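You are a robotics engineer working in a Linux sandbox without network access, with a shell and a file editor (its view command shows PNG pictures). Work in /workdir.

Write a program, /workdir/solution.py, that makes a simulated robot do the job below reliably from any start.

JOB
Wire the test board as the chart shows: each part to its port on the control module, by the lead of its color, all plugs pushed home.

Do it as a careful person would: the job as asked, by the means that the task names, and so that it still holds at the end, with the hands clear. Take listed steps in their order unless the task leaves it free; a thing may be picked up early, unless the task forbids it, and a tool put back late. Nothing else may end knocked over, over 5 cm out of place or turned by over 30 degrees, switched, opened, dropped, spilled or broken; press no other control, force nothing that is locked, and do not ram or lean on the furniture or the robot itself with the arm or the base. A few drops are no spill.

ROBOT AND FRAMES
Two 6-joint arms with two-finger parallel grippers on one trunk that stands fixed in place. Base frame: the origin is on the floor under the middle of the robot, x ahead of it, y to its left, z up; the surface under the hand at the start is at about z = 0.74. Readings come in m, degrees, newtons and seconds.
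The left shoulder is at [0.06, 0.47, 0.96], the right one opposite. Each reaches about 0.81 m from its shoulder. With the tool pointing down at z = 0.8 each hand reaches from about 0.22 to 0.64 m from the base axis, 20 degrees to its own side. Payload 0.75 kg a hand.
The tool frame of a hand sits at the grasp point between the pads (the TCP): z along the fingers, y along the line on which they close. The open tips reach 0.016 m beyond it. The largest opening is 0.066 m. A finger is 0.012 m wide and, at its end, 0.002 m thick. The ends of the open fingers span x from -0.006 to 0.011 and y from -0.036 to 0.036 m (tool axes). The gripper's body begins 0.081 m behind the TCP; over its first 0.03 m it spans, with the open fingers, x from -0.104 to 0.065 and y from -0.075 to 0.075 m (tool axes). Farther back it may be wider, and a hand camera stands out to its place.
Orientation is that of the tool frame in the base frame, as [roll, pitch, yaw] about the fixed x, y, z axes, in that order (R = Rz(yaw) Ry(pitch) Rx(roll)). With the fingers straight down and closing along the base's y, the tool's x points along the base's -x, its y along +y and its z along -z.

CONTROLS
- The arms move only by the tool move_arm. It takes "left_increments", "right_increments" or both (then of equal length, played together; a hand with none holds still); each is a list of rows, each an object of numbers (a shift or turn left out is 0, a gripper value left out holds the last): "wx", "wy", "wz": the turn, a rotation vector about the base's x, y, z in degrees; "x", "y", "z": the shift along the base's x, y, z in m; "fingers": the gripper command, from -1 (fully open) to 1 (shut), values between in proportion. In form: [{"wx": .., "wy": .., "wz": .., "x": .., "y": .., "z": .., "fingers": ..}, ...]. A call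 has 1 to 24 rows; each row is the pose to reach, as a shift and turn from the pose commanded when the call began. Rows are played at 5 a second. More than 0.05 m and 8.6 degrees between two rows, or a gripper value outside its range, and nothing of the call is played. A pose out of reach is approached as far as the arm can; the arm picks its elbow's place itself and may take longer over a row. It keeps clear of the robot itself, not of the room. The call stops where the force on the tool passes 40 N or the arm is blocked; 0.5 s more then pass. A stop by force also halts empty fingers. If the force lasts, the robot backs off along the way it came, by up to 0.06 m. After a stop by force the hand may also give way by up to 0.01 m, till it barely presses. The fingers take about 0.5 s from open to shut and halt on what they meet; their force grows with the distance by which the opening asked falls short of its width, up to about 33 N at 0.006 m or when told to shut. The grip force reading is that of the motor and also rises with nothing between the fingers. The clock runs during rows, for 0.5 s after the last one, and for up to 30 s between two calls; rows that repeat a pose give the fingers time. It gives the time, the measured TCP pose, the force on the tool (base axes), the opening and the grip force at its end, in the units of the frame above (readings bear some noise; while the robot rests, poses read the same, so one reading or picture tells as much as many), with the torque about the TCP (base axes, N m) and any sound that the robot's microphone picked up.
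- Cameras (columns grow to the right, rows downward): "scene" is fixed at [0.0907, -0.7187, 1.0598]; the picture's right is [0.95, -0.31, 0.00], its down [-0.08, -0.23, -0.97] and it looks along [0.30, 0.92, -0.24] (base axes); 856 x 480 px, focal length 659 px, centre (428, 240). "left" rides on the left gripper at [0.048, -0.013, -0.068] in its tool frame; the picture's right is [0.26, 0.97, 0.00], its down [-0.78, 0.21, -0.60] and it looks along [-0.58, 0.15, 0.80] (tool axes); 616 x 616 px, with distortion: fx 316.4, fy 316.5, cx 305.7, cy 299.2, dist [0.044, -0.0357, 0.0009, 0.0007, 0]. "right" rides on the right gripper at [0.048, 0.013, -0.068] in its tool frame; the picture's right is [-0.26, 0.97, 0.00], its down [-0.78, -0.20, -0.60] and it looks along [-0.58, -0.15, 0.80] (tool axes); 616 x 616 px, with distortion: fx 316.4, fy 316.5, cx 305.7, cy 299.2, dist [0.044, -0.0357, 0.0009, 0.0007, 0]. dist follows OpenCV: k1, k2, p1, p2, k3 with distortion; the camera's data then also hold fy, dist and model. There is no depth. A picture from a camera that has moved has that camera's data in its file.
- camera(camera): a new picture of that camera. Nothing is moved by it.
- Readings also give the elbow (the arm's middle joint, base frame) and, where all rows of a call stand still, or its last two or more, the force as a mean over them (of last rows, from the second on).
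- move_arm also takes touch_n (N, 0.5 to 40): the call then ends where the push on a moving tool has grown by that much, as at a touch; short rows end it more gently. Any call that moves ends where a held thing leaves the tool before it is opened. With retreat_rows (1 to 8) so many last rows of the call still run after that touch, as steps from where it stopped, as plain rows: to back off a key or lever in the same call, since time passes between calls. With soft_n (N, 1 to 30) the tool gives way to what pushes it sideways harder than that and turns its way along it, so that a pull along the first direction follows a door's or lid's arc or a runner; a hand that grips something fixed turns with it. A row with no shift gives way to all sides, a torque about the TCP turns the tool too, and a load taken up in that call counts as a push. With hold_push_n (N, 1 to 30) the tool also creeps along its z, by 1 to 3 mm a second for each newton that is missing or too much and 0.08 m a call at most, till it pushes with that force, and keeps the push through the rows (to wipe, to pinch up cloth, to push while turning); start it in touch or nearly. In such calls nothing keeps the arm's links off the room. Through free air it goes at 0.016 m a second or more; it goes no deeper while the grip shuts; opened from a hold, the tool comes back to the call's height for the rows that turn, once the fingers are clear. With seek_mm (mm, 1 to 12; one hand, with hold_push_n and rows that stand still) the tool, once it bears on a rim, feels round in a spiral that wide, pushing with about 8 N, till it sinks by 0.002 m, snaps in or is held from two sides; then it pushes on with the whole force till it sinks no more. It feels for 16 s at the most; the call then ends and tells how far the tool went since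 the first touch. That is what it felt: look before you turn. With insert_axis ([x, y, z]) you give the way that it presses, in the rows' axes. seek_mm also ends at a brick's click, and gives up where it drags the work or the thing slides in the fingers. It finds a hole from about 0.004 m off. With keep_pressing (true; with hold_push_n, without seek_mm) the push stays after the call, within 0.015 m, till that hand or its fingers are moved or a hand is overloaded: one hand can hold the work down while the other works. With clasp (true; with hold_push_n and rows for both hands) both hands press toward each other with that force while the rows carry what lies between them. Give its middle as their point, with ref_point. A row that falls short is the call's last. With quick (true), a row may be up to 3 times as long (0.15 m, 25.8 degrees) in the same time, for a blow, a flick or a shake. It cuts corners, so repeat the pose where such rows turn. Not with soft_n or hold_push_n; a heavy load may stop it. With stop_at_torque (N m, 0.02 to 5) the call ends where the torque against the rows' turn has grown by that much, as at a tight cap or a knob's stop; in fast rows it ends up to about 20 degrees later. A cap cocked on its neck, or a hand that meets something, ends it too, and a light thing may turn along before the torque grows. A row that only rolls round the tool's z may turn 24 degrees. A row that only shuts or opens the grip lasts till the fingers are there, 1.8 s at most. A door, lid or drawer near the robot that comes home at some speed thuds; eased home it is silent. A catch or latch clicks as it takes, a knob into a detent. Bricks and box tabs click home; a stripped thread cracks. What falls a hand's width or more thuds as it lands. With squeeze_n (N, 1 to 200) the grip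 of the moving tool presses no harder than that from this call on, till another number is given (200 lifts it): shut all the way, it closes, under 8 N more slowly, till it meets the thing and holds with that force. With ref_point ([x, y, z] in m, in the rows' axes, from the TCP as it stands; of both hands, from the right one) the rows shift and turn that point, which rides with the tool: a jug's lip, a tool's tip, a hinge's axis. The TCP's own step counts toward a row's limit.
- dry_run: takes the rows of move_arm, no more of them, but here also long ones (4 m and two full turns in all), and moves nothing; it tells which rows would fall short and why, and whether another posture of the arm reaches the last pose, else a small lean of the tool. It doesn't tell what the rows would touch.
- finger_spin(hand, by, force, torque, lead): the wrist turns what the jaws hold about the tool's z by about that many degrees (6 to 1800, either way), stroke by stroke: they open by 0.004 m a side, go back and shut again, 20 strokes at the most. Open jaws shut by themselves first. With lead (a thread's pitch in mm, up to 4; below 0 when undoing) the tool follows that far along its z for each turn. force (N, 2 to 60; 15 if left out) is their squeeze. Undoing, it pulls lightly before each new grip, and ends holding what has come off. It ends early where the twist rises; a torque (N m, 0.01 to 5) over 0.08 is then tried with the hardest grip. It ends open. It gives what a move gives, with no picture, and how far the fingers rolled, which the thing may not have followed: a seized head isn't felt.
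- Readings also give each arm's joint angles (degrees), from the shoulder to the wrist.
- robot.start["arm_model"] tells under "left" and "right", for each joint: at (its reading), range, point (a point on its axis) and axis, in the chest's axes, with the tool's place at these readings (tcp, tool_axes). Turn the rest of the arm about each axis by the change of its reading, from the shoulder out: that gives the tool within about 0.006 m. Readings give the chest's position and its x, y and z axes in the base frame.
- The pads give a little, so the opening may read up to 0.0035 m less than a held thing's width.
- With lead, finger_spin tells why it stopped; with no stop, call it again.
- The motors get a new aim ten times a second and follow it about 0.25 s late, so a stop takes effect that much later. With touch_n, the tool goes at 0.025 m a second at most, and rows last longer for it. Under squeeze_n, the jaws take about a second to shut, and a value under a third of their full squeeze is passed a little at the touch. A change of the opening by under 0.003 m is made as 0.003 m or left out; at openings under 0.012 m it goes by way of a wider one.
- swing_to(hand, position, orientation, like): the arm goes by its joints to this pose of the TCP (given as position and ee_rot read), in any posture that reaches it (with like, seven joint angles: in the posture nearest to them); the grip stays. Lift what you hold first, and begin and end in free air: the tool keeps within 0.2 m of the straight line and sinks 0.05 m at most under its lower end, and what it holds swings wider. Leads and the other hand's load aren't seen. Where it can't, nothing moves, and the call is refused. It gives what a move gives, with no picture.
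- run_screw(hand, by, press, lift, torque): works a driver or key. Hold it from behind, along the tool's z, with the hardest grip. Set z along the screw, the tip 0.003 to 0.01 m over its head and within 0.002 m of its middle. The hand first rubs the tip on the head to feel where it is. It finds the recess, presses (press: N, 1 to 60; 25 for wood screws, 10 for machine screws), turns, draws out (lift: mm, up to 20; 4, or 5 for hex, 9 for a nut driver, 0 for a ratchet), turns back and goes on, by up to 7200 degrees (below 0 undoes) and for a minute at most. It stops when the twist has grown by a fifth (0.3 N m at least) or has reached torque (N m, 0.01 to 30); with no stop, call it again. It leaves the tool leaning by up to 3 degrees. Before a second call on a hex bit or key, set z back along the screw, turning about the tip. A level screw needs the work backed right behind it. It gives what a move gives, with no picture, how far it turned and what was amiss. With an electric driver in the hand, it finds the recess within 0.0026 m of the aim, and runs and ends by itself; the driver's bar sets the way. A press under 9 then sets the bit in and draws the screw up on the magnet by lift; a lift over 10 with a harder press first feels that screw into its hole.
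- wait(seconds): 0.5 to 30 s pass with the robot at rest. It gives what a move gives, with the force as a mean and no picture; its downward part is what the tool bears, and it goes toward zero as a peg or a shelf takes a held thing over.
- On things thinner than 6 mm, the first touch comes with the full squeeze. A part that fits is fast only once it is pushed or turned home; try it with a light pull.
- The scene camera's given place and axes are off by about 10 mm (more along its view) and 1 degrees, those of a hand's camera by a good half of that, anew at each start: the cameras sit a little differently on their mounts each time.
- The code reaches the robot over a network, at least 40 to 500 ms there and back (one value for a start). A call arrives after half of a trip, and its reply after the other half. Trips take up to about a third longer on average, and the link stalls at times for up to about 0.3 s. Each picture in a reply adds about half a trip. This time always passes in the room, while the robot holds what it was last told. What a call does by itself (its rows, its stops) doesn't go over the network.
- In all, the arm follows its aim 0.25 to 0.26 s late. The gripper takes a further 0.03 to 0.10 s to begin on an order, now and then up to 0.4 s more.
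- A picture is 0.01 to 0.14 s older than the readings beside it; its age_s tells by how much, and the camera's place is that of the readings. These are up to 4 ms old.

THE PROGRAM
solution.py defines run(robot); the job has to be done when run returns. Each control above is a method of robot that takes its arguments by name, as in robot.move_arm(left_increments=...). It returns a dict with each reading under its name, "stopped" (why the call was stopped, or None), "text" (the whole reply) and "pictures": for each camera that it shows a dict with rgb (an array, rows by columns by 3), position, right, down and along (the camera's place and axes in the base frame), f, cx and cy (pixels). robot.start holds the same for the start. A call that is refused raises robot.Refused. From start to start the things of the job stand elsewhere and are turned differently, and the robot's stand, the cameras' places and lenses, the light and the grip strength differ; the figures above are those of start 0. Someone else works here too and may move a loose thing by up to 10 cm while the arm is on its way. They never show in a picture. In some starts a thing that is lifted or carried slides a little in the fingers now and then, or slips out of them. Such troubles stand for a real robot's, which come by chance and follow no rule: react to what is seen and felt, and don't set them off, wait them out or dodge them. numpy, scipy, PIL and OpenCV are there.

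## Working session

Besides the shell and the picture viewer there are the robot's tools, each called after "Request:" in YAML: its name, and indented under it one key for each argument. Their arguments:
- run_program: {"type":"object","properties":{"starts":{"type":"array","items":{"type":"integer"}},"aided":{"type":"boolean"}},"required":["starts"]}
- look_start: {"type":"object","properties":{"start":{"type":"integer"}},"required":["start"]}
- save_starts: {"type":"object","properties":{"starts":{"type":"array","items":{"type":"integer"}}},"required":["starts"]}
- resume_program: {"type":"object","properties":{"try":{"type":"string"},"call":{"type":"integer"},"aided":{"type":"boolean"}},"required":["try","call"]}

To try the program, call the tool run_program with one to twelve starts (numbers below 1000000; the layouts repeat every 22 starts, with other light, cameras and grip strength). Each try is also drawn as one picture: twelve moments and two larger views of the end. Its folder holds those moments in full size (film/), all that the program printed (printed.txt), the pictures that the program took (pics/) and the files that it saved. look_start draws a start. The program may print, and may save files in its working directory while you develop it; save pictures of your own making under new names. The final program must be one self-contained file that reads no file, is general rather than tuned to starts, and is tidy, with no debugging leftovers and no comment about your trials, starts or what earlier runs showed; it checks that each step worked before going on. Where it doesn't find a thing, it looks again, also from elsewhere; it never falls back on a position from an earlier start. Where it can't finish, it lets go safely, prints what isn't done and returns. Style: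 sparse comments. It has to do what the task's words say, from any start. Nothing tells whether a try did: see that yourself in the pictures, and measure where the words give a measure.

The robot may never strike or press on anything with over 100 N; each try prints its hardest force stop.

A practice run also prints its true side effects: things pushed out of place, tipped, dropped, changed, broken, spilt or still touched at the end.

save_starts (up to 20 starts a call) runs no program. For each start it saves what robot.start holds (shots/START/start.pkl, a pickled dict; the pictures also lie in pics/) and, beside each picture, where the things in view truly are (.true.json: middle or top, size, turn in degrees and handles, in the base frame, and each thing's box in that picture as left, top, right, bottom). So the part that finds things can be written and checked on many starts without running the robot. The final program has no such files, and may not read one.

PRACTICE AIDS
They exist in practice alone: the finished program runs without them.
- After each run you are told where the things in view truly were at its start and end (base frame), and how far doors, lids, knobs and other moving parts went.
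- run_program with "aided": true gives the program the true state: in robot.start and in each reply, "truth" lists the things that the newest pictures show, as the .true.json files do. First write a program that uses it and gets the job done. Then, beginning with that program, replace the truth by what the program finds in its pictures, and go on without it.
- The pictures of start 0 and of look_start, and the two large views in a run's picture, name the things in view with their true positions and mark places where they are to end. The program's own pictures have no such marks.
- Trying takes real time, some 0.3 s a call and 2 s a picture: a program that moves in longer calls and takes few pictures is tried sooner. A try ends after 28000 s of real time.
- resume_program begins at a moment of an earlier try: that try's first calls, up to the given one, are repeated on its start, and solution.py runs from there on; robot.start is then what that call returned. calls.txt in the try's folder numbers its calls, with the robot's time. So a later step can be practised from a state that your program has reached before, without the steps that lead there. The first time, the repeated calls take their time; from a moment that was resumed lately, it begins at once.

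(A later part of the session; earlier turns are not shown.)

```bash
cd /workdir && ls && wc -l src/* && cat tmp/build.sh
```

```text
__pycache__
old
pics
runs
shots
solution.py
src
start0
tmp
  118 src/a_geom.py
  179 src/b_edges.py
  167 src/c_models.py
  281 src/d_plugs.py
  161 src/e_arm.py
   71 src/f_room.py
  187 src/g_plan.py
  177 src/h_bench.py
  467 src/i_errand.py
   84 src/j_job.py
 1892 total
#!/bin/bash
# usage: build.sh [extra.py]  (dev build)   |   build.sh final
cd /workdir
if [ "$1" = final ]; then cat src/[a-y]_*.py | grep -v '#D$' > solution.py; else cat src/[a-y]_*.py "$@" tmp/hooks.py > solution.py; fi
python3 -m py_compile solution.py
```

```bash
cd /workdir && cat src/a_geom.py src/b_edges.py src/c_models.py
```

```text
import contextlib
import copy
import itertools

import cv2
import numpy as np
from scipy.ndimage import gaussian_filter1d, map_coordinates
from scipy.optimize import least_squares
from scipy.spatial.transform import Rotation

MM = 0.001
DEG = np.pi / 180
TABLE = 0.74


# ---------------------------------------------------------------- poses

def pose(R=np.eye(3), p=(0, 0, 0)):
    T = np.eye(4)
    T[:3, :3], T[:3, 3] = R, p
    return T


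def shift(x=0.0, y=0.0, z=0.0):
    return pose(p=(x, y, z))


def turn(axis, angle):
    i, j = {"x": (1, 2), "y": (2, 0), "z": (0, 1)}[axis]
    T = np.eye(4)
    T[i, i] = T[j, j] = np.cos(angle)
    T[j, i], T[i, j] = np.sin(angle), -np.sin(angle)
    return T


def twist(v):
    return pose(Rotation.from_rotvec(v[:3]).as_matrix(), v[3:])


def untwist(T):
    return np.r_[Rotation.from_matrix(T[:3, :3]).as_rotvec(), T[:3, 3]]


def inv(T):
    return pose(T[:3, :3].T, -T[:3, :3].T @ T[:3, 3])


def apply(T, X):
    return np.asarray(X, float) @ T[:3, :3].T + T[:3, 3]


def gap(A, B):
    """Turn and shift from pose B to pose A, in the axes that both are given in."""
    return np.r_[Rotation.from_matrix(A[:3, :3] @ B[:3, :3].T).as_rotvec(), A[:3, 3] - B[:3, 3]]


def moved(T, v):
    return pose(Rotation.from_rotvec(v[:3]).as_matrix() @ T[:3, :3], T[:3, 3] + v[3:])


def heading(T):
    return np.arctan2(T[1, 0], T[0, 0])


def wrap(a):
    return (a + np.pi) % (2 * np.pi) - np.pi


def norm(v):
    return float(np.linalg.norm(v))


def flat(x, y, z, yaw):
    return shift(x, y, z) @ turn("z", yaw)


def tilted(tilt):
    """The tool pointing down and leaning forward, its camera behind it."""
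    return turn("y", np.pi - tilt)


def stance(x, y, z, yaw, tilt):
    return flat(x, y, z, yaw * DEG) @ tilted(tilt * DEG)


def about(point, T):
    return pose(p=point) @ T @ pose(p=-np.asarray(point))


# ---------------------------------------------------------------- arm kinematics

SHOULDER = {"left": np.array([0.06, 0.47, 0.96]), "right": np.array([0.06, -0.47, 0.96])}
UPPER, FORE, HAND = 0.3059, 0.3, 0.2


def forward(side, q):
    return (pose(p=SHOULDER[side]) @ turn("z", q[0]) @ turn("y", q[1]) @ shift(z=UPPER)
            @ turn("y", q[2] - np.pi / 2) @ shift(FORE) @ turn("x", q[3]) @ turn("y", q[4])
            @ turn("x", q[5]) @ shift(HAND) @ turn("y", np.pi / 2))


def inverse(side, T):
    d = T[:3, 3] - HAND * T[:3, 2] - SHOULDER[side]
    reach = np.clip(norm(d), 0.05, UPPER + FORE - 1e-5)
    lean = np.arctan2(np.hypot(d[0], d[1]), d[2]) - np.arccos(
        (UPPER ** 2 + reach ** 2 - FORE ** 2) / (2 * UPPER * reach))
    bend = np.arccos((reach ** 2 - UPPER ** 2 - FORE ** 2) / (2 * UPPER * FORE))
    yaw = np.arctan2(d[1], d[0])
    M = inv(turn("z", yaw) @ turn("y", lean + bend - np.pi / 2)) @ T @ turn("y", -np.pi / 2)
    roll, pitch = np.arctan2(M[1, 0], -M[2, 0]), np.arccos(np.clip(M[0, 0], -1, 1))
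    N = inv(turn("x", roll) @ turn("y", pitch)) @ M
    return np.array([yaw, lean, bend, roll, pitch, np.arctan2(N[2, 1], N[1, 1])])


def jacobian(side, q):
    T = forward(side, q)
    return np.array([gap(forward(side, q + 1e-5 * e), T) / 1e-5 for e in np.eye(6)]).T


# ---------------------------------------------------------------- pictures and edge fitting

class View:
    """One picture. T is the camera's pose in the room, as well as it is known."""

    def __init__(self, picture, gains=(1, 1, 1)):
        self.rgb = picture["rgb"].astype(np.float32) * np.float32(gains)
        self.size = np.array(self.rgb.shape[1::-1])
        self.focal = np.array([picture["f"], picture.get("fy", picture["f"])])
        self.centre = np.array([picture["cx"], picture["cy"]])
        self.dist = np.array(picture.get("dist", np.zeros(5)), float)
        axes = np.array([picture["right"], picture["down"], picture["along"]]).T
        self.T = pose(Rotation.from_matrix(axes).as_matrix(), picture["position"])
        self.blocked = np.zeros(self.rgb.shape[:2], np.uint8)

    def pixels(self, X):
        """Pixels of points given in the camera's frame."""
        n = np.clip(X[..., :2] / np.maximum(X[..., 2:], 1e-3), -1.25, 1.25)
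        x, y = n[..., 0], n[..., 1]
        k1, k2, p1, p2 = self.dist[:4]
        r = x * x + y * y
        gain = 1 + k1 * r + k2 * r * r
        n = np.stack([x * gain + 2 * p1 * x * y + p2 * (r + 2 * x * x),
                      y * gain + p1 * (r + 2 * y * y) + 2 * p2 * x * y], -1)
        return n * self.focal + self.centre

    def rays(self, pixels):
        K = np.array([[self.focal[0], 0, self.centre[0]], [0, self.focal[1], self.centre[1]], [0, 0, 1]])
        n = cv2.undistortPoints(np.array(pixels, float).reshape(-1, 1, 2), K, self.dist).reshape(-1, 2)
        return np.c_[n, np.ones(len(n))]

    def on_level(self, pixels, z):
        d = self.rays(pixels) @ self.T[:3, :3].T
        return self.T[:3, 3] + d * ((z - self.T[2, 3]) / np.minimum(d[:, 2:], -1e-3))

    def sees(self, pixels, margin=4):
        inside = np.all((pixels > margin) & (pixels < self.size - 1 - margin), -1)
        return inside & (nearest(self.blocked, pixels) == 0)

    def hull(self, X, grow=0):
        """Mask of the convex body with these corners (camera frame)."""
        mask = np.zeros(self.rgb.shape[:2], np.uint8)
        outline = cv2.convexHull(np.round(self.pixels(X)).astype(np.int32))
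        cv2.fillConvexPoly(mask, outline, 1)
        if grow:
            cv2.polylines(mask, [outline], True, 1, 2 * grow)
        return mask


def disc(radius):
    return cv2.getStructuringElement(cv2.MORPH_ELLIPSE, (2 * radius + 1, 2 * radius + 1))


def nearest(image, pixels):
    u = np.clip(np.round(pixels[..., 0]).astype(int), 0, image.shape[1] - 1)
    v = np.clip(np.round(pixels[..., 1]).astype(int), 0, image.shape[0] - 1)
    return image[v, u]


def sample(images, layer, pixels):
    layer = np.broadcast_to(layer[:, None], pixels.shape[:2])
    return map_coordinates(images, [layer, pixels[..., 1], pixels[..., 0]], order=1, mode="nearest")


def edge(a, b, bright, trim=1.0, step=1.5, swell=0.0, weight=1.0, group=0, layer=0):
    """Points on an edge from a to b (mm), as rows: place, direction, way to the bright side, and the rest.

    `swell` is the radius of a rounded edge, `layer` the image in which it shows.
    """
    a, b = np.array(a, float), np.array(b, float)
    along = (b - a) / norm(b - a)
    length = norm(b - a) - 2 * trim
    return [np.r_[(a + along * (trim + s)) * MM, along, bright, swell * MM, weight, group, layer]
            for s in np.linspace(0, length, max(2, int(length / step) + 1))]


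def project_edges(view, edges, T):
    """Pixels and unit normals (toward the bright side) of model edges, and which are in view."""
    X = apply(T, edges[:, :3])
    u = view.pixels(X)
    along = view.pixels(X + 1e-4 * edges[:, 3:6] @ T[:3, :3].T) - u
    n = along[:, ::-1] * [-1, 1] / (np.linalg.norm(along, axis=1, keepdims=True) + 1e-12)
    bright = view.pixels(X + 1e-4 * edges[:, 6:9] @ T[:3, :3].T) - u
    n *= np.where((bright * n).sum(1) < 0, -1, 1)[:, None]
    u = u - n * (edges[:, 9] * view.focal[0] / np.linalg.norm(X, axis=1)
                 * (1 + ((X[:, :2] * n).sum(1) / X[:, 2]) ** 2) ** 0.5
                 * np.linalg.norm(X, axis=1) / X[:, 2])[:, None]
    return u, n, (X[:, 2] > 0.02) & view.sees(u)


def find_edges(images, layer, u, n, radius, contrast):
    """Offset of the steepest rise along each normal, and whether it is a clear one.

    `images` holds one or more sets of layers; the set that rises most counts.
    """
    s = np.arange(-radius - 2.5, radius + 2.51, 0.5)
    line = u[:, None] + n[:, None] * s[:, None]
    side = (n[:, ::-1] * [-1, 1])[:, None]
    profiles = [sum(sample(each, layer, line + k * side) for k in (-1, 0, 1)) / 3 for each in images]
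    rise = 2 * gaussian_filter1d(profiles, 1.6, axis=2, order=1, mode="nearest").max(0)[:, 4:-4]
    s, rows = s[4:-4], np.arange(len(u))
    peak = np.zeros(rise.shape, bool)
    peak[:, 1:-1] = (rise[:, 1:-1] >= rise[:, :-2]) & (rise[:, 1:-1] >= rise[:, 2:])
    j = np.clip((rise * peak * np.exp(-0.7 * (s / radius) ** 2)).argmax(1), 1, len(s) - 2)
    a, b, c = rise[rows, j - 1], rise[rows, j], rise[rows, j + 1]
    offset = s[j] + 0.25 * np.clip((a - c) / np.minimum(a - 2 * b + c, -1e-9), -2, 2)
    return offset, peak[rows, j] & (b > contrast)


def slopes(view, images, blur=1.5):
    return np.array([[np.dstack(np.gradient(cv2.GaussianBlur(image, (0, 0), blur))[::-1]) for image in each]
                     for each in images]) * (view.blocked == 0)[..., None]


def edge_score(slope, edges, u, n, cap):
    """How well the edges, at each of several sets of pixels u, lie on rises of the picture."""
    x = np.clip(np.round(u[..., 0]).astype(int), 0, slope.shape[3] - 1)
    y = np.clip(np.round(u[..., 1]).astype(int), 0, slope.shape[2] - 1)
    return np.clip((slope[:, edges[:, 12].astype(int), y, x] * n).sum(-1).max(0), -cap, cap) @ edges[:, 10]


def slide_edges(view, slope, edges, T, radius, cap):
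    """The pose, turned about the camera, at which the model's edges lie best on the picture's."""
    u, n, seen = project_edges(view, edges, T)
    if seen.sum() < 5:
        return T
    steps = np.arange(-radius, radius + 1, 1 if radius < 12 else 2)
    shifts = np.array(list(itertools.product(steps, steps)), float)
    score = edge_score(slope, edges[seen], u[seen] + shifts[:, None], n[seen], cap)
    best = shifts[(score * (1 - 0.15 * (shifts ** 2).sum(1) / radius ** 2)).argmax()]
    middle = u[seen].mean(0)
    a, b = (r / norm(r) for r in view.rays([middle, middle + best]))
    return twist(np.r_[np.cross(a, b), 0, 0, 0]) @ T


class Fit:
    """Pose T of an edge model in the camera's frame, fitted to a picture.

    The prior pose holds to within `spread` (turns about `pivot` and shifts, in the model's axes).
    """

    def __init__(self, view, images, model, prior, spread, radii, contrast, start=None, pivot=(0, 0, 0)):
        self.T = prior if start is None else start
        self.share, self.count, self.info = 0.0, 0, np.zeros((6, 6))
        self.edges, self.good = np.zeros((0, 13)), np.zeros(0, bool)
        to_pivot = self.to_pivot = pose(p=pivot)
        stiffness = np.diag(1 / np.asarray(spread, float) ** 2)
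        for radius in radii:
            edges = model(self.T)
            u, n, seen = project_edges(view, edges, self.T)
            if seen.sum() < 6:
                self.share, self.count = 0.0, 0
                return
            edges, u, n = edges[seen], u[seen], n[seen]
            offset, clear = find_edges(images, edges[:, 12], u, n, radius, contrast)
            frame = self.T @ to_pivot
            X = edges[:, :3] - pivot
            base = view.pixels(apply(frame, X))
            J = np.array([((view.pixels(apply(frame @ twist(1e-6 * e), X)) - base) * n).sum(1)
                          for e in np.eye(6)]).T / 1e-6
            away = untwist(inv(prior @ to_pivot) @ frame)
            step = np.zeros(6)
            scale = max(0.5, radius / 4)
            for k in (3, 2, 1.5, 1, 1, 1):
                error = offset - J @ step
                weight = clear * edges[:, 10] / (1 + (error / (k * scale)) ** 2) ** 2 / (2 * scale) ** 2
                self.info = J.T @ (J * weight[:, None])
                step = np.linalg.solve(self.info + stiffness, J.T @ (weight * offset) - stiffness @ away)
            self.T = frame @ twist(step) @ inv(to_pivot)
            self.edges, self.good = edges, clear & (np.abs(offset - J @ step) < 1.0)
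            self.count = int(self.good.sum())
            self.share = float(np.average(self.good, weights=edges[:, 10]))

    def share_of(self, group):
        """How many of a group's points were found, and how many are in view."""
        mine = self.edges[:, 11] == group
        return int(self.good[mine].sum()), int(mine.sum())


# ---------------------------------------------------------------- the fingers

def finger_edges(opening):
    g, rows = opening / MM / 2, []
    for s in (1, -1):
        rows += edge([-0.3, s * (g + 0.15), 16], [-10.75, s * (g + 2.9), -14], [0, -s, 0], 3)
        rows += edge([-0.3, s * (g + 0.15), 16], [9.5, s * (g + 0.15), 16], [0, -s, 1], 1.4, 0.8)
        rows += edge([9.5, s * (g + 1.8), 16], [14.7, s * (g + 12.1), -9], [1, 0, 1], 3)
    return np.array(rows)


def finger_bodies(opening):
    g = opening / MM / 2
    return [np.array([[-0.3, s * g, 16], [9.5, s * g, 16], [9.5, s * (g + 2), 16], [-22, s * (g + 5.5), -46],
                      [22, s * (g + 4), -42], [-22, s * (g + 30), -46], [21.5, s * (g + 26), -42]]) * MM
            for s in (1, -1)]


def find_mount(view, nominal, opening):
    """Where the tool truly is in the camera's frame, from the outline of the fingers."""
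    image = 60 * np.log(view.rgb.mean(2) + 15)[None, None]
    edges = finger_edges(opening)
    n = project_edges(view, edges, nominal)[1]
    across, along = np.arange(-11, 11.1) * MM, np.arange(-24, 24.1, 2) * MM
    shifts = np.array(list(itertools.product(across, across, along)))
    u = view.pixels(apply(nominal, edges[:, :3])[None] + shifts[:, None])
    score = edge_score(slopes(view, image, 2), edges, u, n, 6)
    start = pose(p=shifts[score.argmax()]) @ nominal
    return Fit(view, image, lambda T: edges, nominal, [0.4 * DEG] * 3 + [6 * MM] * 3, (6, 3, 2), 3,
               start, inv(nominal)[:3, 3])


# ---------------------------------------------------------------- the board
# Its frame: origin in the mouth of port 3, x into the sockets, y to the left. Sizes in mm.

SOCKETS = {"heater": 225, "inlet valve": 145, "port 1": 80, "port 2": 40, "port 3": 0, "port 4": -40,
           "port 5": -80, "door switch": -145, "wash motor": -210, "sensor": -275}
SOCKET_HEIGHT = 38 * MM
PLATE_TOP, PLATE_FRONT, PLATE_ENDS = -26.4, -32.5, (-308, 258)
POST, MODULE = 15.1, 104.3
BOARD_BODIES = np.array([[[0, -MODULE, PLATE_TOP], [70, MODULE, 31]]]
                        + [[[0, y - POST, PLATE_TOP], [27, y + POST, 14]]
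                           for y in SOCKETS.values() if abs(y) > MODULE]) * MM
FRAMES, LABELS, OUTLINES, PLATE = 10, 11, 12, 13


def board_edges():
    rows = []

    def rectangle(y, w, h, way, trim, step, group):
        for s in (1, -1):
            rows.extend(edge([0, y - w, s * h], [0, y + w, s * h], [0, 0, s * way], trim, step, group=group))
            rows.extend(edge([0, y + s * w, -h], [0, y + s * w, h], [0, s * way, 0], trim, step, group=group))

    for i, y in enumerate(SOCKETS.values()):
        rectangle(y, 6.7, 3.6, 1, 1.2, 1.2, i)
        if abs(y) < MODULE:
            rectangle(y, 13.78, 11.08, -1, 3, 2, FRAMES)
            continue
        rows += edge([0, y - POST, PLATE_TOP], [0, y + POST, PLATE_TOP], [0, 0, 1], 3, 3, 0, 0.5, OUTLINES)
        for s, x in ((1, -25.9), (-1, -2.7)):
            rows += edge([0.5, y + s * POST, PLATE_TOP], [0.5, y + s * POST, 14], [0, -s, 0], 3, 3, 0, 0.5, OUTLINES)
            rows += edge([-2.7, y + s * 28, PLATE_TOP], [-25.9, y + s * 28, PLATE_TOP], [0, -s, 0], 2, 3, group=LABELS)
            rows += edge([x, y - 28, PLATE_TOP], [x, y + 28, PLATE_TOP], [s, 0, 0], 3, 4, group=LABELS)
    rows += edge([0, -MODULE, PLATE_TOP], [0, MODULE, PLATE_TOP], [0, 0, -1], 4, 4, 0, 0.5, OUTLINES)
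    rows += edge([PLATE_FRONT, PLATE_ENDS[0], -37.5], [PLATE_FRONT, PLATE_ENDS[1], -37.5], [0, 0, 1], 8, 4, 0, 0.3, PLATE)
    return np.array(rows)


BOARD_EDGES = board_edges()


def behind(eye, X, boxes, slack=0.8 * MM):
    """Which points are hidden from the eye by one of the boxes."""
    hidden = np.zeros(len(X), bool)
    d = eye - X + 1e-12
    for low, high in boxes:
        a, b = (low + slack - X) / d, (high - slack - X) / d
        enter, leave = np.minimum(a, b).max(1), np.maximum(a, b).min(1)
        hidden |= (leave > np.maximum(enter, 0)) & (enter < 1)
    return hidden


def board_model(taken=()):
    boxes = list(BOARD_BODIES)
    boxes += [np.array([[-34, SOCKETS[s] - 11, -10], [1, SOCKETS[s] + 11, 10]]) * MM for s in taken]

    def model(T):
        eye, E = inv(T)[:3, 3], BOARD_EDGES
        to_eye = eye - E[:, :3]
        distance = np.linalg.norm(to_eye, axis=1)
        upright = (E[:, 11] == OUTLINES) & (np.abs(E[:, 5]) > 0.5)
        keep = ~(upright & ((to_eye * E[:, 6:9]).sum(1) < 0.003))
        keep &= distance < max(0.22, 1.6 * distance.min())
        return E[keep & ~behind(eye, E[:, :3], boxes)]
    return model


def board_image(view):
    return 60 * np.log(view.rgb[..., 1:].mean(2) + 60)[None, None]


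def find_slots(view):
    """Pixels of dark, solid spots of a slot's size with white all round."""
    grey = cv2.GaussianBlur(view.rgb.max(2), (0, 0), 0.8)
    ground = cv2.morphologyEx(grey, cv2.MORPH_CLOSE, disc(14))
    count, labels, stats, centres = cv2.connectedComponentsWithStats(
        ((grey < 0.5 * ground) & (view.blocked == 0)).astype(np.uint8))
    corners = np.array([[0, -6.4, -3], [0, 6.4, -3], [0, 6.4, 3], [0, -6.4, 3]]) * MM
    spots = []
    for i in range(1, count):
        x, y, w, h, area = stats[i]
        if area < 15 or min(x, y) < 5:
            continue
        place = view.on_level([centres[i]], TABLE + SOCKET_HEIGHT)[0]
        expected = cv2.contourArea(np.float32(view.pixels(apply(inv(view.T), place + corners))))
        if norm(place - view.T[:3, 3]) > 0.45 or not 0.35 * expected < area < 2.2 * expected:
            continue
        window = np.s_[y - 5:y + h + 5, x - 5:x + w + 5]
        spot = (labels[window] == i).astype(np.uint8)
        ring = view.rgb[window][cv2.dilate(spot, disc(4)) > cv2.dilate(spot, disc(2))]
        solid = area > 0.95 * cv2.contourArea(cv2.convexHull(cv2.findNonZero(spot)))
        if solid and np.percentile(ring[:, 2], 15) > 0.4 * nearest(ground, centres[i]):
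            spots.append(centres[i])
    return np.array(spots).reshape(-1, 2)


def match_slots(view, spots, T, pairs, pivot, spread):
    """Extend two pairs of slot and spot along the row. Gives the pairs and the pose that they imply."""
    X = np.array([[0, y * MM, 0] for y in SOCKETS.values()]) - pivot
    frame = T @ pose(p=pivot)
    u = view.pixels(apply(frame, X))
    J = np.stack([view.pixels(apply(frame @ twist(1e-6 * e), X)) - u for e in np.eye(6)], -1) / 1e-6
    for tolerance in (9, 9, 7, 5, 4):
        k, i = np.array(pairs).T
        A = J[k].reshape(-1, 6)
        v = np.linalg.solve(A.T @ A + np.diag(spread ** -2.0), A.T @ (spots[i] - u[k]).ravel())
        miss = np.linalg.norm((u + J @ v)[:, None] - spots, axis=2)
        pairs = tuple((k, miss[k].argmin()) for k in np.flatnonzero(miss.min(1) < tolerance)) or pairs
    return pairs, frame @ twist(v) @ pose(p=-pivot)


def search_board(view, tcp):
    """The board's fit in a picture, without knowing where it stands; None if it isn't seen."""
    spots = find_slots(view)
    if len(spots) < 4:
        return None
    level = TABLE + SOCKET_HEIGHT
    places = view.on_level(spots, level) @ [1, 1j, 0]
    slots = 1j * np.array(list(SOCKETS.values())) * MM
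    spread = np.array([4 * DEG, 4 * DEG, 10 * DEG, 0.05, 0.05, 0.012])
    guesses = {}
    for (i, j), k in itertools.product(itertools.permutations(range(len(spots)), 2), range(len(slots) - 1)):
        scale = (places[i] - places[j]) / (slots[k] - slots[k + 1])
        if 0.7 < abs(scale) < 1.4 and abs(np.angle(scale)) < 35 * DEG:
            origin = places[i] - scale / abs(scale) * slots[k]
            prior = inv(view.T) @ flat(origin.real, origin.imag, level, np.angle(scale))
            pivot = apply(inv(prior), tcp)
            pairs, start = match_slots(view, spots, prior, ((k, i), (k + 1, j)), pivot, spread)
            guesses[pairs] = prior, start, pivot
    image, fits = board_image(view), []
    for pairs in sorted(guesses, key=len, reverse=True)[:5]:
        prior, start, pivot = guesses[pairs]
        if len(pairs) >= 4 and any(abs(slots[k]) > MODULE * MM for k, _ in pairs):
            fits.append(Fit(view, image, board_model(), prior, spread, (6, 4, 3, 2, 2), 1.0, start, pivot))
    return max((f for f in fits if f.share > 0.6 and f.count > 200), key=lambda f: f.count * f.share, default=None)
```

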